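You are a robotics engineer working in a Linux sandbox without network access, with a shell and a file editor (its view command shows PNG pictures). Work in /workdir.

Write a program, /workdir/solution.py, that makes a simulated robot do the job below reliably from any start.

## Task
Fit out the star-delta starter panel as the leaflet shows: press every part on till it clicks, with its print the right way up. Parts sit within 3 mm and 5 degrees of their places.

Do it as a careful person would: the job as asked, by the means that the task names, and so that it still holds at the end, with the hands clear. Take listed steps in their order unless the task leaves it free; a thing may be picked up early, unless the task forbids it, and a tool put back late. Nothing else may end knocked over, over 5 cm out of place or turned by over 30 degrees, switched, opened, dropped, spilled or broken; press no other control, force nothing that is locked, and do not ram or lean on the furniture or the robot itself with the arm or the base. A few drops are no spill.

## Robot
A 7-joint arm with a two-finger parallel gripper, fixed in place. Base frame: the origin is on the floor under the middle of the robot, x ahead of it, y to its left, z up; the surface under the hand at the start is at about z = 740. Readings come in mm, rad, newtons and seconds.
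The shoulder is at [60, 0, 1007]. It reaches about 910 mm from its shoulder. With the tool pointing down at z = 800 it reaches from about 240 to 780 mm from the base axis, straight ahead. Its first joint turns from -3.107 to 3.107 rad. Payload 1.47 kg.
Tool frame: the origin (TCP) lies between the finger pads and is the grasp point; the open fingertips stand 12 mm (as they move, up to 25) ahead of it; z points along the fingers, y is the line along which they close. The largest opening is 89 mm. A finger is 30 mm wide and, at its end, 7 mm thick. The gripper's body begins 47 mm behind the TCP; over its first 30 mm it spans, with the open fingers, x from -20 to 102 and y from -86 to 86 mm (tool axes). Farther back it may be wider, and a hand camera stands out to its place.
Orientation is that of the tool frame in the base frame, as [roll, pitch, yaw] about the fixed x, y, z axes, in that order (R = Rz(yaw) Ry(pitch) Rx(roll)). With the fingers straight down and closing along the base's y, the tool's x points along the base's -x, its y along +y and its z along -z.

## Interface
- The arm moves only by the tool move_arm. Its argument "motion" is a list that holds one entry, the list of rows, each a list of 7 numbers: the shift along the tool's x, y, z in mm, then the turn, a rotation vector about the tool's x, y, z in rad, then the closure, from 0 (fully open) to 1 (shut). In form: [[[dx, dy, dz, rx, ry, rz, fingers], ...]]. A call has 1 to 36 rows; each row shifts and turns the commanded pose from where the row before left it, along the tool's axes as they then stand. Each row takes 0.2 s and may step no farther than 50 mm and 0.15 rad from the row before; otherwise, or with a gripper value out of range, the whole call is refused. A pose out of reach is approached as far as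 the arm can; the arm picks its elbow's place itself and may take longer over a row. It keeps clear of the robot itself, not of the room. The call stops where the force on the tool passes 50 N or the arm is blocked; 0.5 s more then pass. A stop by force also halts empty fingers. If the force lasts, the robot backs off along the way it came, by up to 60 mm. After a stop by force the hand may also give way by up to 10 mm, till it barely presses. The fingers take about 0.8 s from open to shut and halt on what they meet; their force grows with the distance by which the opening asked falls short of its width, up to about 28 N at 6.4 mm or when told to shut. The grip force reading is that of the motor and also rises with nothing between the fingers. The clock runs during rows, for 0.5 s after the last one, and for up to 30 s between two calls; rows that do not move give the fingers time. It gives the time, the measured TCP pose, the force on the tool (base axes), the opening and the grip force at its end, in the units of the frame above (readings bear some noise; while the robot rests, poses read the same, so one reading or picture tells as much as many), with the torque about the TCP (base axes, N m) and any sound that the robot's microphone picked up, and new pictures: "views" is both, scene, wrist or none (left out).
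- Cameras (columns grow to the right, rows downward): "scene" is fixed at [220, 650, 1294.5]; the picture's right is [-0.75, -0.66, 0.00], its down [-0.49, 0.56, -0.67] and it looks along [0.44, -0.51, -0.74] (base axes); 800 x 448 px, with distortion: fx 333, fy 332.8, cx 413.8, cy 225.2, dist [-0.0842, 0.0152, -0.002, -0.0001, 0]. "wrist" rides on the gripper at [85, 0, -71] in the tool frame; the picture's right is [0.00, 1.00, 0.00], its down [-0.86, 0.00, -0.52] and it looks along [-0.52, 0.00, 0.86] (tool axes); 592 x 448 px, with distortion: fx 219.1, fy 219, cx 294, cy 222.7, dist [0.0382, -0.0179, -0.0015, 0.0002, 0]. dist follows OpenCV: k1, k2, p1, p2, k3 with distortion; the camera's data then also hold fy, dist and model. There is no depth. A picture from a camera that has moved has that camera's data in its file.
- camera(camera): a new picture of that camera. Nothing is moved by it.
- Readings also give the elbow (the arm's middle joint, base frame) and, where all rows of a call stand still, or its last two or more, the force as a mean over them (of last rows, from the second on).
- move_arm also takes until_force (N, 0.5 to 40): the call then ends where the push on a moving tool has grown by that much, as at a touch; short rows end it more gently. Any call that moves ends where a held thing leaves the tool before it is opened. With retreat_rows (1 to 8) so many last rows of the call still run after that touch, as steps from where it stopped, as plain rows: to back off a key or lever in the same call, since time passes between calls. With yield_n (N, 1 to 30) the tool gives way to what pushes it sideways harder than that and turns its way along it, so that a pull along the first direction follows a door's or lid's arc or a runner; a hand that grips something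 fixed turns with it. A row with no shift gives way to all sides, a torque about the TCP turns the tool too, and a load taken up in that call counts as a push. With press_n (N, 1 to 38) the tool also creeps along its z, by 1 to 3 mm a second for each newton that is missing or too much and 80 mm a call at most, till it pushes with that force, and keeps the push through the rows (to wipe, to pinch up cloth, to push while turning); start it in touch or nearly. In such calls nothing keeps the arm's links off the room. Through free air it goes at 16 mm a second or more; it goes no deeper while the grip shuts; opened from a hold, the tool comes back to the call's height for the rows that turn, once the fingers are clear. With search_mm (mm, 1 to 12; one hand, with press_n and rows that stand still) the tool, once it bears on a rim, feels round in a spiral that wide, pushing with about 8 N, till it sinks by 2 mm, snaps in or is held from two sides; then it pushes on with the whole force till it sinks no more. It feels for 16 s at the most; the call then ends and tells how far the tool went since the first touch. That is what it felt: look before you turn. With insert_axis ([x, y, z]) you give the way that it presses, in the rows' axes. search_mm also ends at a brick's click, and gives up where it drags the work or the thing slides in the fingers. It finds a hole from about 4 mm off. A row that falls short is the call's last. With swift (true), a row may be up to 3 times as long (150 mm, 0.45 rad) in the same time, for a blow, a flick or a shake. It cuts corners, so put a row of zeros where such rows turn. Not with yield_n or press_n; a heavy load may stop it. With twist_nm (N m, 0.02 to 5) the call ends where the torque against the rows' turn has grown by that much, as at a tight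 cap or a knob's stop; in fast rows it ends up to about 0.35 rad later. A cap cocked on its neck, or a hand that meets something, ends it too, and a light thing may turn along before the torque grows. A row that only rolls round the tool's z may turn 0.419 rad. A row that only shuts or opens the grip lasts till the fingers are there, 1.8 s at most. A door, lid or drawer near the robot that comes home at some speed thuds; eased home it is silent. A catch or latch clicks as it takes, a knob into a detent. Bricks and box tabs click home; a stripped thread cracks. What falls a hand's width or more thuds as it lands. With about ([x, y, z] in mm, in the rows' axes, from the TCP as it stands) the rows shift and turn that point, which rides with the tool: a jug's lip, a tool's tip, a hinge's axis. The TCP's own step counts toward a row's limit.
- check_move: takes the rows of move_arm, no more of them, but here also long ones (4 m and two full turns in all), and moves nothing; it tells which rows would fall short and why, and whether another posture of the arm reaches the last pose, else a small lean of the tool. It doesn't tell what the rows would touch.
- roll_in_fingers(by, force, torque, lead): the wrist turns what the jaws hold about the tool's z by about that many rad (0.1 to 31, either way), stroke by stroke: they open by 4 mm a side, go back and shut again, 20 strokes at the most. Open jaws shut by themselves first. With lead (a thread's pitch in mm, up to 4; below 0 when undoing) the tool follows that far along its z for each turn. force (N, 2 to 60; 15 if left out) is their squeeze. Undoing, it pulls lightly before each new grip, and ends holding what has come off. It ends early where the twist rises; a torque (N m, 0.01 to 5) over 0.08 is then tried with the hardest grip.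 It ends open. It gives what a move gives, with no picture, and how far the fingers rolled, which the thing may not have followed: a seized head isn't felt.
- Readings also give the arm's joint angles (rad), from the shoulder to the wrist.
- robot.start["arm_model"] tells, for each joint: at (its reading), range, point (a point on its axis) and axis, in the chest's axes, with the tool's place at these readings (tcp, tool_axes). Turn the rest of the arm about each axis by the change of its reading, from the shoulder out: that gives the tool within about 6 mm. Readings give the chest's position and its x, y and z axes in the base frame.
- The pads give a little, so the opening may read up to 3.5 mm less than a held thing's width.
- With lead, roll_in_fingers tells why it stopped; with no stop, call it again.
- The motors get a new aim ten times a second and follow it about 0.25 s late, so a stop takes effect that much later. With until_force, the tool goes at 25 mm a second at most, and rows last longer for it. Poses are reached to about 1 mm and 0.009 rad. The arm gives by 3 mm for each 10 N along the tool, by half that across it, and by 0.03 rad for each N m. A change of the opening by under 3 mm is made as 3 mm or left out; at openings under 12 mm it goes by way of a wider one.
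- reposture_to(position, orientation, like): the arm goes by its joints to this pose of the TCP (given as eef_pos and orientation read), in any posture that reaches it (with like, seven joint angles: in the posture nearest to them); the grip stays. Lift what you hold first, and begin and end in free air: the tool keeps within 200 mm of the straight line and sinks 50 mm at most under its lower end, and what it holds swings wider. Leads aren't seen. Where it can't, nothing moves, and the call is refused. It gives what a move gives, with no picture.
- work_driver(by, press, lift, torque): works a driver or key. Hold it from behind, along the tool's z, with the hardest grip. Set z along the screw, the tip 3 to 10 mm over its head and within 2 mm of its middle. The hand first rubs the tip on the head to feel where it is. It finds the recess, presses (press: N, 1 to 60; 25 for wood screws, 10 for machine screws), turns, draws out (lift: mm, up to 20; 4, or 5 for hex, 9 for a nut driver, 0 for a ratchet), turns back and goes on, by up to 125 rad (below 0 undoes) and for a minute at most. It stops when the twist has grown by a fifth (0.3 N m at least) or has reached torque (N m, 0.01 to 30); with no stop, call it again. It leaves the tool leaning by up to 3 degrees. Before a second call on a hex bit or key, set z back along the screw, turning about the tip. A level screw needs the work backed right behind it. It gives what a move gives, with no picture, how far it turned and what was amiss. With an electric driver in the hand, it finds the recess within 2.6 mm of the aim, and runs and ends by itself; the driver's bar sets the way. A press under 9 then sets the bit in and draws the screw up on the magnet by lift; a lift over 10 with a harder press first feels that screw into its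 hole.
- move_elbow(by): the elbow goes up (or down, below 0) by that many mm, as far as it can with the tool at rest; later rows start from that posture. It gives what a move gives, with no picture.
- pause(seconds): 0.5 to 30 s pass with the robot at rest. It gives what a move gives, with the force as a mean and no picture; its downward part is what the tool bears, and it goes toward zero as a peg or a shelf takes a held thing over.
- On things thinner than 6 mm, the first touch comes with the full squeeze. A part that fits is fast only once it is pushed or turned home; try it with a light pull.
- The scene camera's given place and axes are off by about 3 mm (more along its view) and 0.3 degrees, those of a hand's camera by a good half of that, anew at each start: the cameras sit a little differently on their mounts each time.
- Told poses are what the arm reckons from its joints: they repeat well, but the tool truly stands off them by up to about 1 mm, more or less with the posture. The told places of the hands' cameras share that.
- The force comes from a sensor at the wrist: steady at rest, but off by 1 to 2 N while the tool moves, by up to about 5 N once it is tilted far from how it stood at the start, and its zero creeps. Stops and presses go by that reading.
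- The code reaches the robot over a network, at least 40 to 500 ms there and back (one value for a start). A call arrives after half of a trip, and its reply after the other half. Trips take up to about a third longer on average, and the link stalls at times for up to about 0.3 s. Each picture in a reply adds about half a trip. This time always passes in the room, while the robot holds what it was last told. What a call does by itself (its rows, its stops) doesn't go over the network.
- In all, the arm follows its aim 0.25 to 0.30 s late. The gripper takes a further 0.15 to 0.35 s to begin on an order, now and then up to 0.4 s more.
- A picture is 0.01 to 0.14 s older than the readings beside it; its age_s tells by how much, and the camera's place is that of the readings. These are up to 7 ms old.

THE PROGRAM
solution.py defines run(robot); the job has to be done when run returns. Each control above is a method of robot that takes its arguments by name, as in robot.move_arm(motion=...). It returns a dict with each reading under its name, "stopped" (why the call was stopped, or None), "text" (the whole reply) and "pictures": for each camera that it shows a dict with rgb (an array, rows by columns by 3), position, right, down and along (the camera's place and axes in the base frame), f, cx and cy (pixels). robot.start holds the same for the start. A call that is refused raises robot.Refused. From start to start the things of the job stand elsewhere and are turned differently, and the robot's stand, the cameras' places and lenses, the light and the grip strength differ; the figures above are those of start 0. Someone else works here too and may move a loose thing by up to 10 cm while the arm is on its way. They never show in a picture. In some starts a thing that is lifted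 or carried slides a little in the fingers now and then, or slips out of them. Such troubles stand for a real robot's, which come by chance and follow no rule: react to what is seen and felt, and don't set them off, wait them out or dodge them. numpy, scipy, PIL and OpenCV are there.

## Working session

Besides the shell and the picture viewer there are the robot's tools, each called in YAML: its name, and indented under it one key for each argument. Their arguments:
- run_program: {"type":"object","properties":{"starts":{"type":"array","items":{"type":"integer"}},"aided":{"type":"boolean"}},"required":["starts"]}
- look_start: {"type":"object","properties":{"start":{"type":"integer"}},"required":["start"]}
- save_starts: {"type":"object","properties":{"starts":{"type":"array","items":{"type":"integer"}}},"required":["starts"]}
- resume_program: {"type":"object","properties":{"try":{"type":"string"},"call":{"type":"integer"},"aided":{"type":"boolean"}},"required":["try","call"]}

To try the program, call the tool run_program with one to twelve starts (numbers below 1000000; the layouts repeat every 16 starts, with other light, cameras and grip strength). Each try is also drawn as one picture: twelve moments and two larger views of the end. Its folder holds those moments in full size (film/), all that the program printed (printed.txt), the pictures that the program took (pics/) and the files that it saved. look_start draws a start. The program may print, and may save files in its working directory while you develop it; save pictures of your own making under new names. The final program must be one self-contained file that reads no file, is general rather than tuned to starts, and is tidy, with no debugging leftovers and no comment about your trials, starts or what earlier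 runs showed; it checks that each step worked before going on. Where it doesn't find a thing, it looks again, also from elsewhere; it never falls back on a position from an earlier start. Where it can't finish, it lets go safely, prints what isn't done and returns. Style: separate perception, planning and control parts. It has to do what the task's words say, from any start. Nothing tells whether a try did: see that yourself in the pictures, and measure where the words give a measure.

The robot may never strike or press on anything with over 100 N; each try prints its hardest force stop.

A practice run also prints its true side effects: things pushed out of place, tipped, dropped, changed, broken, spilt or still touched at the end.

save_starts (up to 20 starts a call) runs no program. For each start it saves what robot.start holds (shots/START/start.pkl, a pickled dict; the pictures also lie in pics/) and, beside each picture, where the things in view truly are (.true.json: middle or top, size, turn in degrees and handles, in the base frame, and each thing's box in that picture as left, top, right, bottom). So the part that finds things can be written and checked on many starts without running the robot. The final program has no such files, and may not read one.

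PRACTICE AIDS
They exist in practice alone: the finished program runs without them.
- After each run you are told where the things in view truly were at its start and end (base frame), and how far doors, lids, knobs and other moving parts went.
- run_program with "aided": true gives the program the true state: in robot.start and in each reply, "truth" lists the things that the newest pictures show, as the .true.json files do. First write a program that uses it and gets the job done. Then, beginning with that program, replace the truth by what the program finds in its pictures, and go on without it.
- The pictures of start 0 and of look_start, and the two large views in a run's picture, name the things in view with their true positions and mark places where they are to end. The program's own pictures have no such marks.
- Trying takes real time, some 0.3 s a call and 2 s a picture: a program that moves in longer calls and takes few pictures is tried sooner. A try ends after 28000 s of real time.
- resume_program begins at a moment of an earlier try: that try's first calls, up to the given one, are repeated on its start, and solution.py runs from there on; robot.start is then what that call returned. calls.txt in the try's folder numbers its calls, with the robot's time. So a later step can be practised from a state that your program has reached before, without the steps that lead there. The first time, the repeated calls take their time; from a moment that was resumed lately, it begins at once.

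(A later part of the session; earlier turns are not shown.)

```bash
cd /workdir && cat src/24_scene.py src/25_fallen.py src/26_print.py src/27_slide.py src/28_state.py
```

```text
# ======================================================================
# Perception: the scene
# ======================================================================

MAP_STEP = 4.0
MAP_X, MAP_Y = np.arange(-450, 1150, MAP_STEP), np.arange(-1100, 1100, MAP_STEP)
MOUNT_SPREAD = np.array([2.0, 2.0, 3.0, 0.004, 0.004, 0.004])


def paint_map(views, paint, height):
    """How much each cell of the bench looks like a paint at that height, as a mean over the views."""
    points = mesh(MAP_X, MAP_Y, (height,))
    total, count = np.zeros(len(points)), np.zeros(len(points))
    for view in views:
        shown = np.flatnonzero(view.shows(points))
        total[shown] += LIKENESS[paint, 0][view.codes[view.cells(view.project(points[shown]))]]
        count[shown] += 1
    return (total / np.maximum(count, 1)).reshape(len(MAP_X), len(MAP_Y))


def find_bench(views):
    """The green mat, as a rectangle."""
    mat = ndimage.binary_opening(paint_map(views, MAT, BENCH_Z) > 0.5, iterations=2)
    labels, _ = ndimage.label(mat)
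    rows, columns = np.nonzero(mat & (np.bincount(labels.ravel())[labels] > 2000))
    if len(rows) == 0:
        return None
    middle, size, degrees = cv2.minAreaRect(np.float32(np.c_[MAP_X[rows], MAP_Y[columns]]))
    return Thing("bench", Shape([box(MAT, *size, (-30, 0))], edge_step=200),
                 shift(*middle, BENCH_Z) @ turn(Z * np.radians(degrees)))


def find_panel(shape, views):
    """The panel's pose, searched round the place with the most orange: its dividers."""
    orange = ndimage.uniform_filter(paint_map(views, ORANGE, BENCH_Z + 18), 60)
    row, column = np.unravel_index(ndimage.gaussian_filter(orange, 10).argmax(), orange.shape)
    frame = shift(MAP_X[row], MAP_Y[column], BENCH_Z)
    views = views_of(frame[:3, 3], views, 3)
    offsets = np.arange(-60, 61, 20)
    frame, _ = best_of(shape, frame, mesh(offsets, offsets, np.radians(np.arange(0, 180, 9))), views)
    frame, _ = max((climb(shape, frame @ turn(Z * flip), views, 8) for flip in (0, np.pi)), key=lambda f: f[1])
    frame, share = fit_edges(shape, frame, views)
    return frame if share > 0.3 else None


def fit_mount(panel, views, mount):
    """Fits the panel's pose together with the camera's place on the hand, and gives the latter."""
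    spread = np.r_[20, 20, 0.3, 1e-3, 1e-3, 0.1, MOUNT_SPREAD]
    for reach in (5, 4, 3, 2, 2):
        pivot = panel.pose[:3, 3]
        prior = np.r_[0, 0, pivot[2] - BENCH_Z, np.cross(Z, panel.pose[:3, 2])[:2], 0,
                      mount[:3, 3], turn_vector(mount)]
        normal, pull = np.diag(spread ** -2), -prior / spread ** 2
        for view in views:
            slopes, offsets, weights = edge_equations(panel.shape, panel.pose, view, reach, pivot)
            shifts, turns = slopes[:, :3], slopes[:, 3:] + np.cross(pivot - view.eye, slopes[:, :3])
            slopes = np.hstack([slopes, -shifts @ view.frame[:3, :3], -turns @ view.frame[:3, :3]])
            normal += slopes.T @ (slopes * weights[:, None])
            pull += slopes.T @ (weights * offsets)
        change = np.linalg.solve(normal, pull)
        panel.pose = shift(*change[:3]) @ turned_about(panel.pose, pivot, change[3:6])
        mount = mount @ shift(*change[6:9]) @ turn(change[9:])
        for view in views:
            view.set_mount(mount)
    return mount


def find_leaflet(panel, views):
    """The sheet and the foot of the leaflet behind the panel. What is expected shows up to the sheet's border."""
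    shape, frame = LEAFLET_SHEET, panel.pose @ shift(y=240) @ LEAFLET_LEAN
    near = [view for view in views if match(shape, frame[None], [view])[1][0] > 8000]
    offsets = np.arange(-150, 151, 30)
    frame, _ = best_of(shape, frame, mesh(offsets, offsets, np.radians(np.arange(-20, 21, 8))), near)
    frame, _ = climb(shape, frame, near, 12)
    front = np.flatnonzero((shape.edge_second[:, 2] > 0) & (shape.edge_point[:, 1] < 200))[::2]
    for step in (10, 4, 4, 1.5):
        frames = slid(frame, frame[:3, 3], step * mesh(*[np.arange(-4, 5)] * 3) / (1, 1, 300))
        contrast = np.zeros(len(frames))
        for view in views:
            inside, outside = ((shape.edge_point[front] + side * step * shape.edge_first[front])
                               @ frames[:, :3, :3].transpose(0, 2, 1) + frames[:, None, :3, 3] for side in (-1, 1))
            within, beyond = (np.float32(view.explained[view.cells(view.project(each))]) for each in (inside, outside))
            contrast += ((beyond - within) * view.shows(inside) * view.shows(outside)).sum(1)
        frame = frames[contrast.argmax()]
    return [Thing("leaflet", shape, frame, 4), Thing("leaflet's foot", LEAFLET_FOOT, frame @ inverse(LEAFLET_LEAN), 2)]


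def odd_spots(bench, views):
    """The middles of patches of the bench where all views show something other than what is expected."""
    points = mesh(MAP_X, MAP_Y, (BENCH_Z + 7,))
    inside = np.flatnonzero((np.abs(carry(inverse(bench.pose), points)[:, :2]) < bench.shape.most[:2] - 4).all(1))
    best, count = np.zeros(len(points)), np.zeros(len(points))
    for view in views:
        shown = inside[view.shows(points[inside], 12)]
        cells = view.cells(view.project(points[shown]))
        best[shown] = np.maximum(best[shown], view.explained[cells] * view.plain[cells])
        count[shown] += view.plain[cells]
    odd = ((best < 0.4) & (count > 0)).reshape(len(MAP_X), len(MAP_Y))
    depth = ndimage.gaussian_filter(ndimage.distance_transform_edt(ndimage.binary_closing(odd)), 1.2)
    spots = []
    while depth.max() > 1.1 and len(spots) < 40:
        row, column = np.unravel_index(depth.argmax(), depth.shape)
        spots.append(np.array([MAP_X[row], MAP_Y[column], BENCH_Z + 15]))
        depth[np.hypot((MAP_X - MAP_X[row])[:, None], MAP_Y - MAP_Y[column]) < 50] = 0
    return spots


def guesses_at(spot, shapes, views):
    """For each shape, its best pose on the bench near a spot and the gain of that pose."""
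    places = np.array([(0, 0), (9, 0), (-9, 0), (0, 9), (0, -9)])
    moves = np.array([(x, y, angle) for x, y in places for angle in np.radians(np.arange(0, 360, 20))])
    rough = [(shape, *best_of(shape, resting(shape, rest, spot), moves, views))
             for shape in shapes for rest in shape.rests]
    highest = max(gain for _, _, gain in rough)
    guesses = {shape: (None, 0.0) for shape in shapes}
    for shape, frame, gain in rough:
        if gain > max(0.55 * highest, 0):
            frame, gain = climb(shape, frame, views)
            flipped = frame @ turn(Z * np.pi)
            flipped = resting(shape, flipped[:3, :3], carry(frame, shape.middle))
            guesses[shape] = max(guesses[shape], (frame, gain), best_of(shape, flipped, np.zeros((1, 3)), views),
                                 key=lambda guess: guess[1])
    return guesses


def agreement(thing, views):
    """How well the thing explains the views, from about 0.8 where it is to -1 over bare mat."""
    gain, area = match(thing.shape, thing.pose[None], views)
    return float(gain[0] / max(area[0], 100))


def find_parts(lost, known, views):
    """Gives poses to the lost parts that the views show. The first known thing is the bench."""
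    for view in views:
        view.expect(known)
    shapes = list(dict.fromkeys(part.shape for part in lost))
    spots = [(spot, views_of(spot, views)) for spot in odd_spots(known[0], views)]
    guesses = [guesses_at(spot, shapes, near) for spot, near in spots]
    gains = np.array([[guess[part.shape][1] for guess in guesses] for part in lost]).reshape(len(lost), -1)
    pairs = sorted(zip(*linear_sum_assignment(gains, maximize=True)), key=lambda pair: -gains[pair])
    found = []
    for row, column in pairs:
        part, near = lost[row], spots[column][1]
        frame, _ = guesses[column][part.shape]
        if frame is None or agreement(Thing("", part.shape, frame), near) < 0.2:
            continue
        points = carry(frame, part.shape.face_point)
        if any(other.shape.distance(carry(inverse(other.pose), points)).min() < -4 for other in found):
            continue
        part.pose, _ = fit_edges(part.shape, frame, near, reaches=(2.5, 2, 2))
        found.append(part)
    return found


# ======================================================================
# Perception: a part that has fallen, and may lie any way on anything
# ======================================================================

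ANY_WAY = np.array([6.0, 6.0, 6.0, 0.2, 0.2, 0.2])
FALL_RANGE = 210.0


@cache
def all_turns():
    """Turns about 20 degrees apart, but for those a half turn about z away."""
    heights = spaced(-1, 1, 0.018)
    angles = np.c_[2.4 * np.arange(len(heights)), np.arccos(heights)]
    angles = [(*pair, yaw) for pair in angles for yaw in spaced(0, np.pi, 0.35)]
    return np.array([pose(rotation) for rotation in Rotation.from_euler("ZYZ", angles).as_matrix()])


def likely_middles(shape, point, views, count):
    """Places near a point where all views show the shape's paints rather than what is expected."""
    offsets = np.arange(-FALL_RANGE, FALL_RANGE, 6)
    points = mesh(point[0] + offsets, point[1] + offsets, BENCH_Z + np.arange(shape.size.min() / 2, 140, 6))
    paints = LIKENESS[np.unique(shape.face_paint)].max((0, 1))
    total, seen = np.zeros(len(points)), np.zeros(len(points))
    for view in views:
        blur = 0.22 * np.median(shape.size) * view.lens[0, 0] / np.linalg.norm(view.eye - point)
        odd = cv2.GaussianBlur((paints[view.codes] - view.explained) * (view.hand_depth == FAR_AWAY), (0, 0), blur)
        shown = view.shows(points, 0)
        total += shown * odd[view.cells(view.project(points))]
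        seen += shown
    scores, middles = total / (seen + 1), []
    for _ in range(count):
        middles.append(points[scores.argmax()])
        scores[np.linalg.norm((points - middles[-1]) / (1, 1, 1.5), axis=1) < 0.45 * shape.radius] = -np.inf
    return np.array(middles)


def jiggled(shape, frames, views, steps):
    """Each pose after random trials, by ever smaller steps in mm, to match better; and its gain."""
    random = np.random.default_rng(0)
    for step in steps:
        moves = step * random.normal(size=(len(frames), 32, 6)) * np.linspace(0, 1, 32)[:, None]
        changes = np.tile(np.eye(4), (moves.size // 6, 1, 1))
        changes[:, :3, :3] = Rotation.from_rotvec(moves[..., 3:].reshape(-1, 3) * 1.4 / shape.radius).as_matrix()
        changes[:, :3, 3] = moves[..., :3].reshape(-1, 3) + shape.middle - changes[:, :3, :3] @ shape.middle
        trials = frames[:, None] @ changes.reshape(len(frames), -1, 4, 4)
        gains = gains_of(shape, trials.reshape(-1, 4, 4), views).reshape(len(frames), -1)
        frames = trials[np.arange(len(frames)), gains.argmax(1)]
    return frames, gains.max(1)


def unlike_best(shape, frames, gains, count):
    """The best poses that differ from each other."""
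    corners = mesh(*zip(shape.least, shape.most)) @ frames[:, :3, :3].transpose(0, 2, 1) + frames[:, None, :3, 3]
    gains, chosen = gains.copy(), []
    while len(chosen) < count and np.isfinite(gains.max()):
        chosen.append(gains.argmax())
        gains[np.linalg.norm(corners - corners[chosen[-1]], axis=2).max(1) < 0.3 * shape.radius] = -np.inf
    return frames[chosen]


def plausibility(shape, frame, share, known, views):
    """The merit of a pose, less where it would float or be inside a known thing."""
    points = carry(frame, shape.face_point)
    gap = min(thing.shape.distance(carry(inverse(thing.pose), points)).min() for thing in known)
    return (merit(shape, frame, share, views) + 0.3 * agreement(Thing("", shape, frame), views)
            - 0.04 * max(-gap - 2, gap - 4, 0))


def find_fallen(shape, point, known, views):
    """The most plausible pose of a shape near a point, and its plausibility."""
    for view in views:
        view.expect(known)
    middles = likely_middles(shape, point, views, 12)
    frames = np.tile(all_turns() @ shift(*-shape.middle), (len(middles), 1, 1, 1))
    frames[..., :3, 3] += middles[:, None]
    frames = np.concatenate([unlike_best(shape, each, gains_of(shape, each, views), 12) for each in frames])
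    frames, gains = jiggled(shape, frames, views, shape.radius * np.array([0.2, 0.17, 0.14, 0.12]))
    frames = unlike_best(shape, frames, gains, 24)
    frames, gains = jiggled(shape, np.concatenate([frames, frames @ HALF_TURN]), views, np.geomspace(5, 1, 10))
    fits = [fit_edges(shape, frame, views, ANY_WAY, reaches=(5, 4, 3, 2, 2))
            for frame in unlike_best(shape, frames, gains, 16)]
    return max(((frame, plausibility(shape, frame, share, known, views)) for frame, share in fits),
               key=lambda fit: fit[1])


# ======================================================================
# Perception: which way up a print is
# ======================================================================

def print_score(lettering, frame, view):
    """From about 1 where a print stands as the pose has it, to -1 where it is upside down; 0 if it is hidden."""
    shown = view.shows(carry(frame, lettering.points), 1)
    shown &= shown[::-1]
    if shown.mean() < 0.7:
        return 0.0
    offsets = mesh(*[np.arange(-1.2, 1.3, 0.4)] * 2, (0,))
    colours = view.colours(view.project(carry(frame, lettering.points[shown] + offsets[:, None])))
    seen, tones = np.sqrt(np.maximum(colours @ (0.6, 0.4, 0), 0)), lettering.tones[shown]
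    seen, tones = unit(seen - seen.mean(1, keepdims=True)), unit(tones - tones.mean())
    return float(((seen @ tones).max() - (seen @ tones[::-1]).max()) / (1 - tones @ tones[::-1]))


# ======================================================================
# Perception: slides of a part in the fingers
# ======================================================================

class Landmarks:
    """The edges that a picture shows on a part as it is gripped, as points in the tool frame."""

    def __init__(self, view, part, others):
        view.expect([part])
        depth = np.where(view.depth < view.hand_depth, np.float32(view.depth), np.float32(FAR_AWAY))
        depth = np.where(depth < FAR_AWAY, depth, cv2.erode(depth, np.ones((5, 5), np.uint8)))
        view.expect(others)
        ridges = view.ridges()
        rows, columns = np.nonzero((depth < view.depth) & (np.linalg.norm(ridges, axis=2) > 0.55))
        rows, columns = (indices[::len(indices) // 600 + 1] for indices in (rows, columns))
        rays = np.c_[columns, rows, np.ones(len(rows))] @ np.linalg.inv(view.lens).T
        camera = inverse(view.tool) @ view.frame
        self.points, self.ridges = carry(camera, rays * depth[rows, columns, None]), ridges[rows, columns]
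        self.matrix = view.lens @ inverse(camera)[:3]

    def _pixels(self, points, slides):
        """Where points show after each slide: along the tool's x and z, and about its y through their middle."""
        matrix = np.float32(self.matrix @ shift(*points.mean(0)))
        x, y, z = np.float32(points - points.mean(0)).T
        across, ahead, angle = np.float32(slides).T[..., None]
        x, z = np.cos(angle) * x + np.sin(angle) * z + across, np.cos(angle) * z - np.sin(angle) * x + ahead
        columns, rows, depth = (row[0] * x + row[2] * z + (row[1] * y + row[3]) for row in matrix)
        return columns / depth, rows / depth

    def follow(self, view, tolerance):
        """The slide since the last picture, as a pose change in the tool frame; None unless it passes so many px."""
        shown = view.shows(carry(view.tool, self.points), 4)
        if shown.sum() < 80:
            return None
        points, wanted, ridges = self.points[shown], self.ridges[shown], view.ridges()

        def scores(slides):
            found = (cv2.remap(ridges, *self._pixels(points, batch), cv2.INTER_LINEAR)
                     for batch in np.array_split(slides, len(slides) // 2000 + 1))
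            return np.concatenate([each.reshape(len(each), -1) @ wanted.ravel() for each in found]) / (wanted ** 2).sum()

        still = np.zeros((1, 3))
        if scores(still)[0] > 0.72:
            return None
        slides = mesh(spaced(-14, 14, 0.8), spaced(-10, 20, 0.8), spaced(-0.45, 0.45, 0.05))
        for step in (0.5, 0.25, 0.12, 0.0):
            best = slides[scores(slides).argmax()]
            slides = best + mesh(*[np.arange(-3, 4)] * 3) * step * (1, 1, 0.04)
        way = np.hypot(*np.subtract(self._pixels(points, best[None]), self._pixels(points, still))).mean()
        if scores(best[None])[0] < scores(still)[0] + 0.15 or way < tolerance:
            return None
        change = shift(best[0], 0, best[1]) @ turned_about(np.eye(4), points.mean(0), Y * best[2])
        self.points = carry(change, self.points)
        return change


# ======================================================================
# Perception: what is known of the bench
# ======================================================================

# How far a pose may be off, as shifts and turns: for a part that may lean on
# something, for one in its seat, and for the panel as the hand camera sees it.
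LEANING = np.array([3.0, 3.0, 2.0, 0.06, 0.06, 0.1])
SEATED = np.array([2.0, 2.0, 1.0, 0.03, 0.03, 0.03])
AS_SEEN = np.array([2.0, 2.0, 1.0, 0.003, 0.003, 0.006])
FAIR_FIT, GOOD_FIT = 0.45, 0.66
SAME_PLACE = 4.0
CLEAR_PRINT = 0.25
REVIEW_RANGE = 190.0


class Scene:
    def __init__(self):
        self.mount, self.gain = np.eye(4), np.ones(3)
        self.bench, self.leaflet = None, []
        self.panel = Thing("panel", panel_shape(), berth=1.0)
        self.parts = list_parts(self.panel)

    @property
    def loose(self):
        return [part for part in self.parts if part.pose is not None and not part.mounted]

    @property
    def lost(self):
        return [part for part in self.parts if part.pose is None]

    def obstacles(self, without=None):
        return [thing for thing in (self.panel, *self.leaflet, *self.parts)
                if thing.pose is not None and thing is not without]

    def background(self, without=None):
        return [self.bench, *self.obstacles(without)]

    def view(self, picture, tool, opening):
        view = View(picture, tool, opening, self.mount, self.gain)
        self.gain = view.gain
        return view

    def find_fixtures(self, views):
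        """Finds the bench, the panel and the leaflet. Tells whether they were seen."""
        self.bench = find_bench(views)
        if self.bench is None:
            return False
        for view in views:
            view.expect([self.bench])
        self.panel.pose = find_panel(self.panel.shape, views)
        if self.panel.pose is None:
            return False
        self.calibrate(views, views)
        if fit_edges(self.panel.shape, self.panel.pose, views)[1] < 0.65:
            self.panel.pose = None
            return False
        self.leaflet = find_leaflet(self.panel, views)
        return True

    def calibrate(self, panel_views, views):
        self.mount = fit_mount(self.panel, panel_views, self.mount)
        for view in views:
            view.set_mount(self.mount)
            view.expect([self.bench, self.panel])

    def find_lost(self, views):
        while self.lost and find_parts(self.lost, self.background(), views):
            pass

    def refit(self, view, part):
        """A loose part's pose as a picture has it: the former one if it is hidden, None if it is not there."""
        view.expect(self.background(without=part))
        if shown_share(part.shape, part.pose, view) < 0.4:
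            return part.pose
        frame, quality = fit_widely(part.shape, part.pose, [view], np.eye(3), 14, 0.3, ON_BENCH)
        if self.panel.shape.distance(carry(inverse(self.panel.pose) @ frame, part.shape.face_point)).min() < 1:
            frame, share = fit_edges(part.shape, frame, [view], LEANING, reaches=(3, 2, 2))
            quality = merit(part.shape, frame, share, [view])
        stayed = displacement(part.shape, part.pose, frame) < SAME_PLACE
        return frame if quality > (FAIR_FIT if stayed else GOOD_FIT) else None

    def review(self, view, target):
        """Fits a part and its neighbours anew, and forgets those that are no longer there."""
        point = target.middle
        for part in sorted(self.loose, key=lambda part: np.linalg.norm(part.middle - point)):
            if np.linalg.norm(part.middle - point) > REVIEW_RANGE:
                break
            frame = self.refit(view, part)
            if frame is not None:
                part.pose = frame
            elif part is target or likeness(part.shape, part.pose, view) < 0.3:
                part.forget()

    def read_print(self, view, part):
        """Adds what a picture tells of a part's print. Turns its pose round, and tells so, if it was mistaken."""
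        if part.lettering is None:
            return False
        view.expect(self.obstacles(without=part))
        part.print_votes += print_score(part.lettering, part.pose, view)
        if part.print_votes >= 0:
            return False
        part.pose, part.print_votes = part.pose @ HALF_TURN, -part.print_votes
        return True

    def place_as_seen(self, view, part):
        """A part's place in this picture, so that errors of the arm and the camera drop out."""
        view.expect([other for other in self.parts if other.pose is not None])
        frame, _ = fit_edges(self.panel.shape, self.panel.pose, [view], AS_SEEN, reaches=(3, 2, 2))
        return frame @ inverse(self.panel.pose) @ part.place

    def faults(self, views):
        """What the pictures of the panel show to be wrong with mounted parts."""
        found = {}
        for part in self.parts:
            if not part.mounted:
                continue
            for view in views:
                view.expect(self.background(without=part))
            showing = [view for view in views if shown_share(part.shape, part.pose, view) > 0.2]
            if not showing:
                continue
            frame, _ = fit_edges(part.shape, part.pose, showing, SEATED, reaches=(4, 3, 2))
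            if max(likeness(part.shape, frame, view) for view in showing) < 0.3:
                found[part] = "is not in its place"
            elif part.lettering and sum(print_score(part.lettering, frame, view) for view in views) < -CLEAR_PRINT:
                found[part] = "is upside down"
        return found
```

```bash
cd /workdir && cat src/40_chain.py src/42_room.py src/44_grasps.py src/48_lookouts.py src/60_arm.py
```

```text
# ======================================================================
# Planning: the arm's kinematics
# ======================================================================

class Chain:
    """The arm's joints. Everything works on stacks of postures."""

    LIMIT_MARGIN = 0.1

    def __init__(self, start):
        model = start["arm_model"]
        chest = pose(np.array(start["chest axes"], float).T, start["chest position"])
        self.zero = np.array(model["at"], float)
        self.low, self.high = np.array(model["range"], float).T
        self.points = carry(chest, np.array(model["point"], float))
        self.axes = unit(np.array(model["axis"], float) @ chest[:3, :3].T)
        tool_axes = Rotation.from_matrix(np.array(model["tool_axes"], float).T).as_matrix()
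        self.tool = chest @ pose(tool_axes, model["tcp"])
        self.screws = np.zeros((7, 4, 4))
        for screw, axis, point in zip(self.screws, self.axes, self.points):
            screw[:3, :3] = np.cross(np.eye(3), axis)
            screw[:3, 3] = np.cross(point, axis)
        self.squares = self.screws @ self.screws

    def place(self, joints):
        """Tool poses, and the joints' points and axes."""
        angles = (joints - self.zero)[..., None, None]
        links = np.eye(4) + np.sin(angles) * self.screws + (1 - np.cos(angles)) * self.squares
        for index in range(1, 7):
            links[:, index] = links[:, index - 1] @ links[:, index]
        turns = links[..., :3, :3]
        points = (turns @ self.points[..., None])[..., 0] + links[..., :3, 3]
        return links[:, 6] @ self.tool, points, (turns @ self.axes[..., None])[..., 0]

    def solve(self, goals, joints, rounds):
        """The postures that the least joint motion leads to, and whether they meet the goals."""
        for index in range(rounds + 1):
            tools, points, axes = self.place(joints)
            twist = goals[:, :3, :3] @ tools[:, :3, :3].transpose(0, 2, 1)
            error = np.hstack([(goals - tools)[:, :3, 3] / 300, Rotation.from_matrix(twist).as_rotvec()])
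            met = np.abs(error).max(1) < 1.5e-3
            if met.all() or index == rounds:
                return joints, met
            slopes = np.concatenate([np.cross(axes, tools[:, None, :3, 3] - points) / 300, axes], 2)
            normal = slopes.transpose(0, 2, 1) @ slopes + 1e-3 * np.eye(6)
            change = (slopes @ np.linalg.solve(normal, error[..., None]))[..., 0]
            change *= np.minimum(1, 0.4 / (np.abs(change).max(1, keepdims=True) + 1e-9))
            joints = np.clip(joints + change, self.low + self.LIMIT_MARGIN, self.high - self.LIMIT_MARGIN)

    def plain_postures(self, goals):
        """Postures with the elbow up, and whether they meet the goals."""
        bearing = bearing_of(goals[:, :3, 3] - 200 * goals[:, :3, 2])
        seeds = np.tile([0, 0.3, 0, 1.6, 0, 1.2, 0.0], (len(goals), 1))
        seeds[:, 0] = bearing
        seeds[:, 6] = np.clip(wrapped(bearing - np.arctan2(-goals[:, 0, 1], goals[:, 1, 1]) - np.pi), -2.9, 2.9)
        return self.solve(goals, seeds, 30)


# ======================================================================
# Planning: clearance
# ======================================================================

AMPLE = 12.0
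ROBOT_FOOT = Thing("robot's foot", Shape([box(WHITE, 130, 130, (0, 340))], edge_step=200),
                   shift(*SHOULDER[:2], BENCH_Z), 15)


def box_gaps(offsets, axes, halves, other_axes, other_halves):
    """The gaps between pairs of boxes, by the best separating plane; below zero where they overlap."""
    crossed = np.cross(axes[:, :, None], other_axes[:, None] + 1e-4).reshape(-1, 9, 3)
    normals = np.concatenate([axes, other_axes, unit(crossed)], 1)
    extent = sum(np.abs(normals @ rows.transpose(0, 2, 1)) @ sizes[..., None]
                 for rows, sizes in ((axes, halves), (other_axes, other_halves)))
    return (np.abs(normals @ offsets[..., None]) - extent).max(1)[:, 0]


class Room:
    """Things to keep clear of, as boxes that are grown by the things' berths."""

    def __init__(self, things):
        self.middles = np.concatenate([carry(thing.pose, thing.shape.boxes.mean(1)) for thing in things])
        self.axes = np.array([thing.pose[:3, :3].T for thing in things for _ in thing.shape.boxes])
        self.halves = np.concatenate([(thing.shape.solid_high - thing.shape.solid_low) / 2 + thing.berth
                                      for thing in things])

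    def distances(self, points):
        """From each point to each box."""
        levels = (self.axes @ self.middles[..., None]).ravel()
        local = np.abs(np.float32(points) @ np.float32(self.axes.reshape(-1, 3).T) - np.float32(levels))
        outside = np.maximum(local - np.float32(self.halves.ravel()), 0) ** 2
        return np.sqrt(outside[..., 0::3] + outside[..., 1::3] + outside[..., 2::3])

    def clearance(self, frames, boxes, enough=AMPLE):
        """For each pose of a body made of boxes: its gap to the room, if less than enough."""
        halves = (boxes[:, 1] - boxes[:, 0]) / 2
        axes = frames[:, :3, :3].transpose(0, 2, 1)
        middles = boxes.mean(1) @ axes + frames[:, None, :3, 3]
        frame, own, other = np.nonzero(self.distances(middles) < enough + np.linalg.norm(halves, axis=1)[:, None])
        gaps = np.full(len(frames), enough, float)
        if len(frame):
            np.minimum.at(gaps, frame, box_gaps(middles[frame, own] - self.middles[other], axes[frame],
                                                halves[own], self.axes[other], self.halves[other]))
        return gaps

    def arm_clearance(self, tools, joint_points):
        """For each posture: the gap from the wrist and the forearm to the room and the bench."""
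        elbows, wrists = joint_points[:, 3], joint_points[:, 5]
        balls = np.stack([tools[:, :3, 3] - back * tools[:, :3, 2] for back in (195, 245)]
                         + [wrists + share * (elbows - wrists) for share in np.linspace(0, 1, 6)], 1)
        radii = np.array([46, 50, 62, 62, 62, 62, 66, 70])
        return (np.minimum(self.distances(balls).min(2), balls[..., 2] - BENCH_Z) - radii).min(1)


def bottoms(frames, boxes):
    """For each pose of a body made of boxes: the height of its lowest corner."""
    ups = frames[:, 2, :3]
    lowest = ups @ boxes.mean(1).T - np.abs(ups) @ (boxes[:, 1] - boxes[:, 0]).T / 2
    return lowest.min(1) + frames[:, 2, 3]


# ======================================================================
# Planning: ways to hold a part
# ======================================================================

FINGER_PLAY = 6.0
WIDEST_HOLD = 81.0
MOST_TILT = np.radians(62)
TIP_CLEARANCE = 2.0
WEIGHT_PER_VOLUME = 1.7e-5
PAD_FRICTION = 40.0


@dataclass
class Grasps:
    """Holds with one width and one direction: tool poses in the part's frame, and how poor each is."""
    frames: np.ndarray
    width: float
    costs: np.ndarray

    @property
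    def opening(self):
        return min(self.width + 2 * FINGER_PLAY, FULL_OPENING)

    def only(self, chosen):
        return Grasps(self.frames[chosen], self.width, self.costs[chosen])


def mounting_grasps(part):
    """From straight above, in the middle or with the pads aside to miss a close neighbour."""
    height = part.tip_height + 0.7 + tip_reach(part.width)
    for heading in (0, np.pi):
        frames = np.array([pointing_down((aside, 0, height), heading) for aside in (0, 8.5, -8.5)])
        yield Grasps(frames, part.width, np.array([0.0, 0.3, 0.3]))


def pad_grasps(shape, axis, rotation):
    """All holds of a shape with the tool so turned in its frame that the fingers close along an axis."""
    step = 2.0
    points, enter, leave = shape.columns(axis, step)
    xs, zs = points @ rotation[:, 0], points @ rotation[:, 2]
    middles = np.arange(xs.min(), xs.max(), step)[:, None]
    tips = np.arange(zs.min() + 6, zs.min() + 54, step)[:, None]
    pad_x, pad_z = np.abs(xs - middles) < PAD_HALF_WIDTH - 1.5, (zs < tips - 1) & (zs > tips - PAD_LENGTH + 3)
    near_x, near_z = np.abs(xs - middles) < PAD_HALF_WIDTH + 3.5, zs < tips + 3.5
    for low, high in np.unique(np.c_[enter, leave], axis=0):
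        face = np.float64((enter == low) & (leave == high))
        wider = np.float64((enter < low) | (leave > high))
        count, sum_x, sum_z, squares = ((pad_x * face * term) @ pad_z.T for term in (1, xs, zs, xs ** 2 + zs ** 2))
        across, deep = np.nonzero((count * step ** 2 >= 60) & ((near_x * wider) @ near_z.T == 0))
        if high - low > WIDEST_HOLD or len(across) == 0:
            continue
        count, sum_x, sum_z, squares = (term[across, deep] for term in (count, sum_x, sum_z, squares))
        touch = np.c_[sum_x, sum_z] / count[:, None]
        spread = np.sqrt(squares / count - (touch ** 2).sum(1))
        lever = np.linalg.norm(touch - shape.centroid @ rotation[:, [0, 2]], axis=1)
        twist = WEIGHT_PER_VOLUME * shape.volumes.sum() * lever / (PAD_FRICTION * spread)
        costs = 2.5 * twist + 8 / np.sqrt(count * step ** 2) + 0.03 * max(0.0, high - low - 70) + 0.4 * (axis == 2)
        frames = np.tile(pose(rotation), (len(costs), 1, 1))
        frames[:, :3, 3] = (middles[across] * rotation[:, 0] + (tips[deep] - tip_reach(high - low)) * rotation[:, 2]
                            + (low + high) / 2 * np.eye(3)[axis])
        yield Grasps(frames, float(high - low), costs)


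def moving_grasps(shape, ups):
    """Holds that leave the hand clear of the bench while the shape rests with any of these directions up."""
    ups = np.array(ups)
    for axis in np.flatnonzero(np.abs(ups).max(0) < 0.5):
        closing, first = np.eye(3)[axis], np.eye(3)[axis - 1]
        for angle, side in itertools.product(np.radians(np.arange(0, 360, 10)), (1, -1)):
            ahead = turn(closing * angle)[:3, :3] @ first
            tilts = np.arccos(np.clip(-ups @ ahead, -1, 1))
            if tilts.max() > MOST_TILT:
                continue
            rotation = np.column_stack([np.cross(side * closing, ahead), side * closing, ahead])
            for grasps in pad_grasps(shape, axis, rotation):
                rests = [resting(shape, facing_up(up), (0, 0)) for up in ups]
                heights = [bottoms(rest @ grasps.frames, hand_boxes(grasps.width)) for rest in rests]
                grasps.costs += 0.3 * ((tilts / MOST_TILT) ** 4).sum()
                grasps = thinned(grasps.only(np.min(heights, 0) > BENCH_Z + TIP_CLEARANCE))
                if len(grasps.costs):
                    yield grasps


def skewed(families, shape, up, angle):
    """The holds turned about the upward direction, so that the pads take the shape by two corners."""
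    for grasps in families:
        frames = shift(*2 * up) @ turned_about(grasps.frames, shape.middle, up * angle)
        closing = frames[0, :3, 1]
        span = shape.corners @ closing
        frames[:, :3, 3] += np.outer((span.min() + span.max()) / 2 - frames[:, :3, 3] @ closing, closing)
        if np.ptp(span) < WIDEST_HOLD:
            yield Grasps(frames, round(float(np.ptp(span)), 1), grasps.costs)


def facing_up(direction):
    """The shortest turn that brings a direction upward."""
    return Rotation.align_vectors([Z], [direction])[0].as_matrix()


def thinned(grasps, spacing=6.0):
    """The best hold of each small cell."""
    order = np.argsort(grasps.costs)
    _, firsts = np.unique(np.floor(grasps.frames[order, :3, 3] / spacing), axis=0, return_index=True)
    return grasps.only(order[firsts])


# ======================================================================
# Planning: where to look from
# ======================================================================

def survey_poses(round_index, side):
    """Two arcs of tool poses high over the bench, begun on the left (1) or right (-1). Each round differs."""
    bearings = side * np.radians(np.arange(90, -91, -30) + (0, 15, -12)[round_index % 3])
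    inner, outer = (((400, 0.0), (560, 0.49)), ((320, -0.1), (620, 0.55)), ((450, -0.2), (520, 0.7)))[round_index % 3]
    return [pointing_down((SHOULDER[0] + radius * np.cos(bearing), radius * np.sin(bearing), BENCH_Z + 300),
                          bearing, tilt)
            for (radius, tilt), arc in ((inner, bearings), (outer, bearings[::-1])) for bearing in arc]


def panel_lookouts(panel, height):
    """Tool poses over the panel, turned both ways as for mounting."""
    return [panel.pose @ pointing_down((x, y, height), heading)
            for heading, places in ((0, ((-70, -50), (50, 30))), (np.pi, ((70, -50), (-50, 30)))) for x, y in places]


def lookouts(point):
    """Tool poses from which the camera sees the bench round a point, from three sides."""
    bearing = bearing_of(point)
    radius = np.clip(radius_of(point), 330, 620)
    middle = (SHOULDER[0] + radius * np.cos(bearing), radius * np.sin(bearing), BENCH_Z + 230)
    return [pointing_down(middle, bearing + side, tilt) for side, tilt in ((-1.3, 0.1), (0, 0.3), (1.3, 0.1))]


# ======================================================================
# Control: the arm
# ======================================================================

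ROWS_PER_CALL = 36
GIVE_PER_NEWTON = 0.42


class Mishap(Exception):
    """A step did not go as planned."""


class Arm:
    """The robot, commanded by tool poses in the base frame. aim is the pose that it was last told."""

    def __init__(self, robot):
        self.robot = robot
        self.opening = FULL_OPENING
        self.clicks = 0
        self.offset, self.normal, self.pull = np.zeros(3), np.diag([0, 0, 0, 0.03, 0.03, 0.03]), np.zeros(6)
        self._read(robot.start)
        self.aim = self.tool

    def _read(self, reply):
        self.reply = reply
        rotation, position = Rotation.from_euler("xyz", reply["orientation"]).as_matrix(), np.array(reply["eef_pos"])
        if "wrist" in reply.get("pictures", {}):
            self._learn_offset(rotation, reply["pictures"]["wrist"]["position"] - position)
        self.tool = pose(rotation, position + self.offset)
        self.joints = np.array(reply["joint angles"], float)
        self.gap = float(reply["finger_gap"])
        sounds = [line for line in reply.get("text", "").splitlines() if line.startswith("heard")]
        self.clicks += any(word in line for line in sounds for word in ("snap", "click"))

    def _learn_offset(self, rotation, to_camera):
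        """Fits the steady offset of the tool's readings against the told places of its camera, which rides on it."""
        rows = np.c_[rotation, np.eye(3)]
        self.normal, self.pull = self.normal + rows.T @ rows, self.pull + rows.T @ to_camera
        self.offset = np.linalg.solve(self.normal, self.pull)[3:]

    def _row(self, start, end):
        step = inverse(start) @ end
        return [*map(float, step[:3, 3]), *map(float, turn_vector(step)), 1 - self.opening / FULL_OPENING]

    def move(self, goals, step=48.0, rest=0, picture=False, **options):
        """Goes straight from pose to pose, then rests for some rows. Tells whether it got to the last pose."""
        poses = [self.aim]
        for goal in goals:
            poses += between(poses[-1], goal, step, 0.145)
        poses += poses[-1:] * rest
        rows = [self._row(*pair) for pair in itertools.pairwise(poses)]
        for first in range(0, len(rows), ROWS_PER_CALL):
            last = min(first + ROWS_PER_CALL, len(rows))
            if picture and last == len(rows):
                options["views"] = "wrist"
            try:
                self._read(self.robot.move_arm(motion=[rows[first:last]], **options))
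            except self.robot.Refused as refusal:
                raise Mishap(f"a move was refused: {refusal}") from refusal
            if self.reply["stopped"] or "out of reach" in self.reply["text"]:
                self.aim = self.tool
                return False
            aim = poses[last]
            astray = np.linalg.norm((aim - self.tool)[:3, 3]) > 1.5 or turn_angle(aim, self.tool) > 0.012
            self.aim = blend(aim, self.tool, 1.0 if astray else 0.4)
        return True

    def press(self, force, **options):
        """Pushes along the fingers with a force."""
        if self.move([], rest=6, press_n=force, **options):
            self.aim = self.tool @ shift(z=GIVE_PER_NEWTON * force)

    def nudge(self, aim):
        """Changes the aim of a tool that bears on something."""
        if self.move([aim], step=2):
            self.aim = aim

    def ease_off(self):
        self.move([self.tool], step=6)

    def set_opening(self, opening, picture=False):
        self.opening = float(opening)
        self.move([], rest=1, picture=picture)

    def swing(self, goal, joints):
        """Goes by the joints to a pose and posture. Tells whether it got there."""
        orientation = Rotation.from_matrix(goal[:3, :3]).as_euler("xyz")
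        try:
            self._read(self.robot.reposture_to(position=(goal[:3, 3] - self.offset).tolist(),
                                               orientation=orientation.tolist(), like=joints.tolist()))
        except self.robot.Refused:
            return False
        self.aim = self.tool
        return not self.reply["stopped"]

    def picture(self):
        """The hand camera's picture with the arm at rest."""
        if "wrist" not in self.reply.get("pictures", {}) or self.reply.get("stopped"):
            self.move([], rest=1, picture=True)
        return self.reply["pictures"]["wrist"]
```

```bash
cd /workdir && cat src/46_planner.py
```

```text
# ======================================================================
# Planning: where to take a part, where to put it, and the way there
# ======================================================================

HOVER = 85.0
LONGEST_STRETCH = 644.0
JOINT_MARGINS = np.array([0.2, 0.15, 0.2, 0.12, 0.2, 0.15, 0.2])
TRAVEL_CLEARANCE = 20.0
STRAY_HEIGHT = 60.0
LONGEST_DROP = 10.0
WORKING_RADII = (290.0, 660.0)
# The directions of a part that may end upward when it is put down, best first.
RESTS = ([Z], [X, -X], [Y, -Y, -Z])
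# Detours: by how much the hand rises first, and how far it is then drawn in toward the robot.
DETOURS = ((0, 0), (30, 0), (60, 0), (100, 0), (150, 0), (100, 0.35), (100, 0.7), (150, 1))


@dataclass
class Hold:
    """A part and the tool's pose in its frame.

    up is the part's direction that is to be up when it is put down, away from the point keep_off.
    """
    part: Part
    frame: np.ndarray
    width: float
    opening: float
    up: np.ndarray = None
    keep_off: np.ndarray = None
    mounts: bool = False
    landmarks: Landmarks = None

    def settle(self, tool, gap):
        """Takes on the tool's pose once the fingers have shut. Flat pads square and centre the part."""
        error = inverse(self.part.pose @ self.frame) @ tool
        if self.square:
            error = shift(error[0, 3], 0, error[2, 3]) @ turn(Y * turn_vector(error))
        else:
            self.width = round(gap)
        self.frame = self.frame @ error

    @property
    def square(self):
        """Whether the pads lie flat on two faces."""
        return np.abs(self.frame[:3, 1]).max() > 0.99

    @property
    def for_mounting(self):
        """Whether the fingers come from the part's top, as they have to for pressing it on."""
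        return (self.frame[2, 2] < -np.cos(0.1) and abs(self.frame[1, 1]) > 0.9
                and abs(self.width - self.part.width) < 1
                and abs(self.frame[2, 3] - tip_reach(self.width) - self.part.tip_height) < 6)

    @property
    def boxes(self):
        """The hand with the part in it, in the tool frame."""
        corners = np.array([carry(inverse(self.frame), mesh(*corners.T)) for corners in self.part.shape.boxes])
        return np.concatenate([hand_boxes(self.width), np.stack([corners.min(1), corners.max(1)], 1)])


def crowding(gaps):
    return np.where(gaps < 0, np.inf, 0.9 * (1 - np.maximum(gaps, 0) / AMPLE) ** 2)


class Planner:
    def __init__(self, chain, scene):
        self.chain, self.scene = chain, scene
        self.failures = []

    def room(self, without=None):
        return Room([ROBOT_FOOT, *self.scene.obstacles(without)])

    def future(self, without):
        """The other parts as they will stand on the panel."""
        return [Thing(part.name, part.shape, part.place) for part in self.scene.parts
                if part is not without and part.host is self.scene.panel]

    def shun(self, tool):
        """Notes a tool pose at which something went wrong, so that others are preferred."""
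        self.failures.append(tool)

    @contextlib.contextmanager
    def shunning(self, tool):
        """Shuns a tool pose if a mishap comes about on the way to it."""
        try:
            yield
        except Mishap:
            self.shun(tool)
            raise

    def is_shunned(self, tools):
        """For each pose: how often something went wrong there."""
        counts = np.zeros(len(tools))
        for failure in self.failures:
            counts += ((np.linalg.norm((tools - failure)[:, :3, 3], axis=1) < 30)
                       & ((tools * failure)[:, :3, :3].sum((1, 2)) > 2.8))
        return counts

    def strain(self, tools, room):
        """How awkward it is for the arm to come straight down to each pose; endless where it can't."""
        above, met = self.chain.plain_postures(raised(tools, HOVER))
        joints, also_met = self.chain.solve(tools, above, 10)
        costs, able = np.zeros(len(tools)), met & also_met & (np.abs(joints - above).max(1) < 0.7)
        for postures in (above, joints):
            places, points, _ = self.chain.place(postures)
            margin = (np.minimum(postures - self.chain.low, self.chain.high - postures) - JOINT_MARGINS).min(1)
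            stretch = np.linalg.norm(points[:, 5] - SHOULDER, axis=1)
            gaps = room.arm_clearance(places, points)
            able &= (margin > 0) & (stretch < LONGEST_STRETCH) & (gaps > 5)
            costs += (0.4 * np.maximum(0.5 - margin, 0) + np.maximum(stretch - 610, 0) / 120
                      + np.maximum(35 - gaps, 0) / 100 + 0.1 * np.abs(postures[:, 2]))
        return np.where(able, costs + self.is_shunned(tools), np.inf)

    @staticmethod
    def hand_costs(tools, hold, room):
        """How crowded the hand is at each pose, both open and shut."""
        return crowding(np.minimum(*(room.clearance(tools, hand_boxes(gap)) for gap in (hold.width, hold.opening))))

    def picks(self, part, place, families, room):
        """The best hold of each family that the arm can take on the part at a place, as (cost, hold), best first."""
        itself = Room([Thing("", part.shape, place, 0)])
        found = []
        for grasps in families:
            tools = place @ grasps.frames
            costs = grasps.costs + self.hand_costs(tools, grasps, room)
            costs[itself.clearance(tools, hand_boxes(grasps.opening), 3) < 1.5] = np.inf
            costs[bottoms(tools, hand_boxes(grasps.width)) < BENCH_Z + 1] = np.inf
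            if np.isfinite(costs.min()):
                found.append((costs.min(), Hold(part, grasps.frames[costs.argmin()], grasps.width, grasps.opening)))
        if not found:
            return []
        strains = self.strain(np.array([place @ hold.frame for _, hold in found]), room)
        return sorted(((cost + strain, hold) for (cost, hold), strain in zip(found, strains) if np.isfinite(strain)),
                      key=lambda pick: pick[0])

    def seat_grasps(self, part, room):
        """The mounting holds, with the costs that they have at the part's seat."""
        for grasps in mounting_grasps(part):
            tools = part.place @ grasps.frames
            gaps = np.minimum(*(room.clearance(tools, hand_boxes(gap)) for gap in (grasps.width, grasps.opening)))
            grasps.costs += 0.2 * crowding(gaps) + self.strain(tools, room)
            yield grasps

    def next_picks(self, part, place, room):
        """The picks that get on with a part at a place: to mount it if it stands, else to stand it up."""
        if place[2, 2] > 0.98:
            return self.picks(part, place, self.seat_grasps(part, room), room)
        return self.picks(part, place, moving_grasps(part.shape, [place[2, :3], Z]), room)

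    def free_spots(self, near, room, count=24):
        """Roomy places on the bench, those near a point first."""
        bench = self.scene.bench
        points = carry(bench.pose, mesh(*(spaced(60 - half, half - 60, 20) for half in bench.shape.most[:2]), (5,)))
        points = points[(radius_of(points) > WORKING_RADII[0]) & (radius_of(points) < WORKING_RADII[1])]
        merit = np.minimum(room.distances(points).min(1), 85) - 0.04 * np.linalg.norm(points - near, axis=1)
        for failure in self.failures:
            merit -= 40 * (np.linalg.norm(points[:, :2] - failure[:2, 3], axis=1) < 70)
        spots = []
        while len(spots) < count and np.isfinite(merit.max()):
            spots.append(points[merit.argmax()])
            merit[np.linalg.norm(points - spots[-1], axis=1) < 35] = -np.inf
        return spots

    def put(self, hold):
        """The cost of the best place to put a held part down, and that place; endless if it is a dead end.

        A part that is moved out of its turn keeps off a point, and off the room that the other parts will need.
        """
        part, rotation = hold.part, facing_up(hold.up)
        room = self.room(without=part)
        spots = self.free_spots(part.middle, room)
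        if hold.keep_off is not None:
            room = Room([ROBOT_FOOT, *self.scene.obstacles(part), *self.future(part)])
            spots = [spot for spot in self.free_spots(part.middle, room, 40)
                     if np.linalg.norm(spot - hold.keep_off) > 140]
        turns = [turn(Z * angle)[:3, :3] @ rotation for angle in np.radians(np.arange(0, 360, 22.5))]
        places = np.array([resting(part.shape, each, spot) for spot in spots for each in turns]).reshape(-1, 4, 4)
        drop = max(0.0, BENCH_Z + 1 - bottoms(places[:1] @ hold.frame, hand_boxes(hold.width)).min(initial=np.inf))
        places = raised(places, drop)
        tools = places @ hold.frame
        way = np.linalg.norm(places[:, :3, 3] - part.middle, axis=1)
        way += np.linalg.norm(places[:, :3, 3] - self.scene.panel.pose[:3, 3], axis=1)
        costs = (self.hand_costs(tools, hold, room) + way / 1500
                 + crowding((room.clearance(places, part.shape.boxes, 3 * AMPLE + 4) - 4) / 3))
        order = np.argsort(costs)[:min(80, np.isfinite(costs).sum())]
        if len(order) == 0 or drop > LONGEST_DROP:
            return np.inf, None
        costs, places = costs[order] + self.strain(tools[order], room), places[order]
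        order = np.argsort(costs)[:min(8, np.isfinite(costs).sum())]
        for index in order:
            if hold.up[2] < -0.5 or self.next_picks(part, raised(places[index], -drop), room):
                return costs[index], places[index]
        return np.inf, places[order[0]] if len(order) else None

    def place_for(self, hold):
        """Where to put a part that is in the hand: the planned way up, or else as it has come to sit."""
        toward_wrist = -hold.frame[:3, 2]
        sides = sorted(itertools.chain(*RESTS), key=lambda side: -side @ toward_wrist)
        for hold.up in (hold.up, *sides[:2], toward_wrist):
            _, place = self.put(hold)
            if place is not None:
                return place
        return None

    def hold_to_move(self, part, keep_off=None):
        """A hold by which the part can be stood up, or else be brought to a better place."""
        room, now = self.room(without=part), part.pose[2, :3]
        same = np.round(now) if np.abs(now).max() > 0.98 else None
        tiers = [[(up, moving_grasps(part.shape, [now, up])) for up in ups] for ups in RESTS]
        if same is not None:
            tiers.append([(same, skewed(moving_grasps(part.shape, [now]), part.shape, now, angle))
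                          for angle in (0.3, -0.3)])
        for tier in tiers:
            plans = []
            for up, families in tier:
                for cost, hold in self.picks(part, part.pose, families, room):
                    if len(plans) >= 3 or plans and cost + 0.4 > min(total for total, _ in plans):
                        break
                    hold.up, hold.keep_off = up, keep_off
                    put_cost, _ = self.put(hold)
                    if np.isfinite(put_cost):
                        plans.append((cost + put_cost, hold))
            if plans:
                return min(plans, key=lambda plan: plan[0])[1]
        return None

    def next_hold(self, part):
        """The hold that gets on with a part: to mount it, to move it, or to move a neighbour out of its way."""
        for _, hold in self.next_picks(part, part.pose, self.room(without=part)) if part.upright else []:
            hold.up, hold.mounts = Z, True
            return hold
        neighbours = sorted((other for other in self.scene.loose if other is not part),
                            key=lambda other: np.linalg.norm(other.middle - part.middle))
        holds = itertools.chain([self.hold_to_move(part)],
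                                (self.hold_to_move(other, part.middle) for other in neighbours[:3]))
        return next((hold for hold in holds if hold is not None), None)

    def would_be_cut_off(self, part):
        """Whether the hand could no longer get at a part once the panel is full."""
        room = Room([ROBOT_FOOT, self.scene.panel, *self.future(part)])
        return not (self.next_picks(part, part.pose, room)
                    or self.picks(part, part.pose, moving_grasps(part.shape, [part.pose[2, :3]]), room))

    def is_clear(self, hold, place):
        """Whether there is room for the hand while it holds the part at a place."""
        tool = (place @ hold.frame)[None]
        return (np.isfinite(self.hand_costs(tool, hold, self.room(without=hold.part))[0])
                and bottoms(tool, hand_boxes(hold.width))[0] > BENCH_Z + 0.5)

    def route(self, joints, goal, boxes, room):
        """Tool poses that lead from a posture to a goal, and the posture to be taken there."""
        end, met = self.chain.plain_postures(goal[None])
        if not met[0]:
            return None
        ends = np.array([joints, end[0]])
        tools = self.chain.place(ends)[0]
        hubs = np.array([[0, -0.25, 0, 1.75, 0, 1.6, 0.0]] * 2)
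        hubs[:, 0], hubs[:, 6] = bearing_of(tools[:, :3, 3]), ends[:, 6]
        options = []
        for lift, share in DETOURS:
            tops = self.chain.solve(raised(tools, lift), ends, 12)[0]
            inner = tops + share * (hubs - tops)
            gap = self._least_gap([tops[0], *inner, tops[1]], boxes, room)
            options.append((gap, [ends[0], tops[0], *inner, tops[1], ends[1]]))
            if gap >= TRAVEL_CLEARANCE:
                break
        gap, knots = max(options, key=lambda option: option[0])
        return ([*self.chain.place(self._postures(knots, 1))[0][1:-1], goal], end[0]) if gap > 0 else None

    def swing(self, joints, goal, boxes, room):
        """For going to a goal by the joints: how far to rise first, and the posture that far above the goal."""
        tool = self.chain.place(joints[None])[0]
        for lift in (0, 50, 100, 160):
            start, able = self.chain.solve(raised(tool, lift), joints[None], 12)
            end, met = self.chain.plain_postures(raised(goal[None], lift))
            if able[0] and met[0] and self._least_gap(np.linspace(start[0], end[0], 4), boxes, room) > 8:
                return lift, end[0]
        return 0, None

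    def _least_gap(self, knots, boxes, room):
        """The least gap on the way through some postures, also to loose parts that stand where none is known."""
        places, points, _ = self.chain.place(np.concatenate([self._postures(knots, 0.5), knots]))
        return min(room.clearance(places, boxes, TRAVEL_CLEARANCE).min(), room.arm_clearance(places, points).min(),
                   bottoms(places, boxes).min() - BENCH_Z - STRAY_HEIGHT)

    def _postures(self, knots, rows):
        """Postures on straight lines through the knots, about so many rows of motion apart."""
        fine = np.concatenate([np.linspace(*pair, 16) for pair in itertools.pairwise(knots)])
        tools = self.chain.place(fine)[0]
        steps = [max(np.linalg.norm((first - second)[:3, 3]) / 40, turn_angle(first, second) / 0.125)
                 for first, second in itertools.pairwise(tools)]
        lengths = np.r_[0, np.cumsum(steps)]
        marks = np.linspace(0, lengths[-1], int(lengths[-1] / rows) + 2)
        return np.column_stack([np.interp(marks, lengths, column) for column in fine.T])
```

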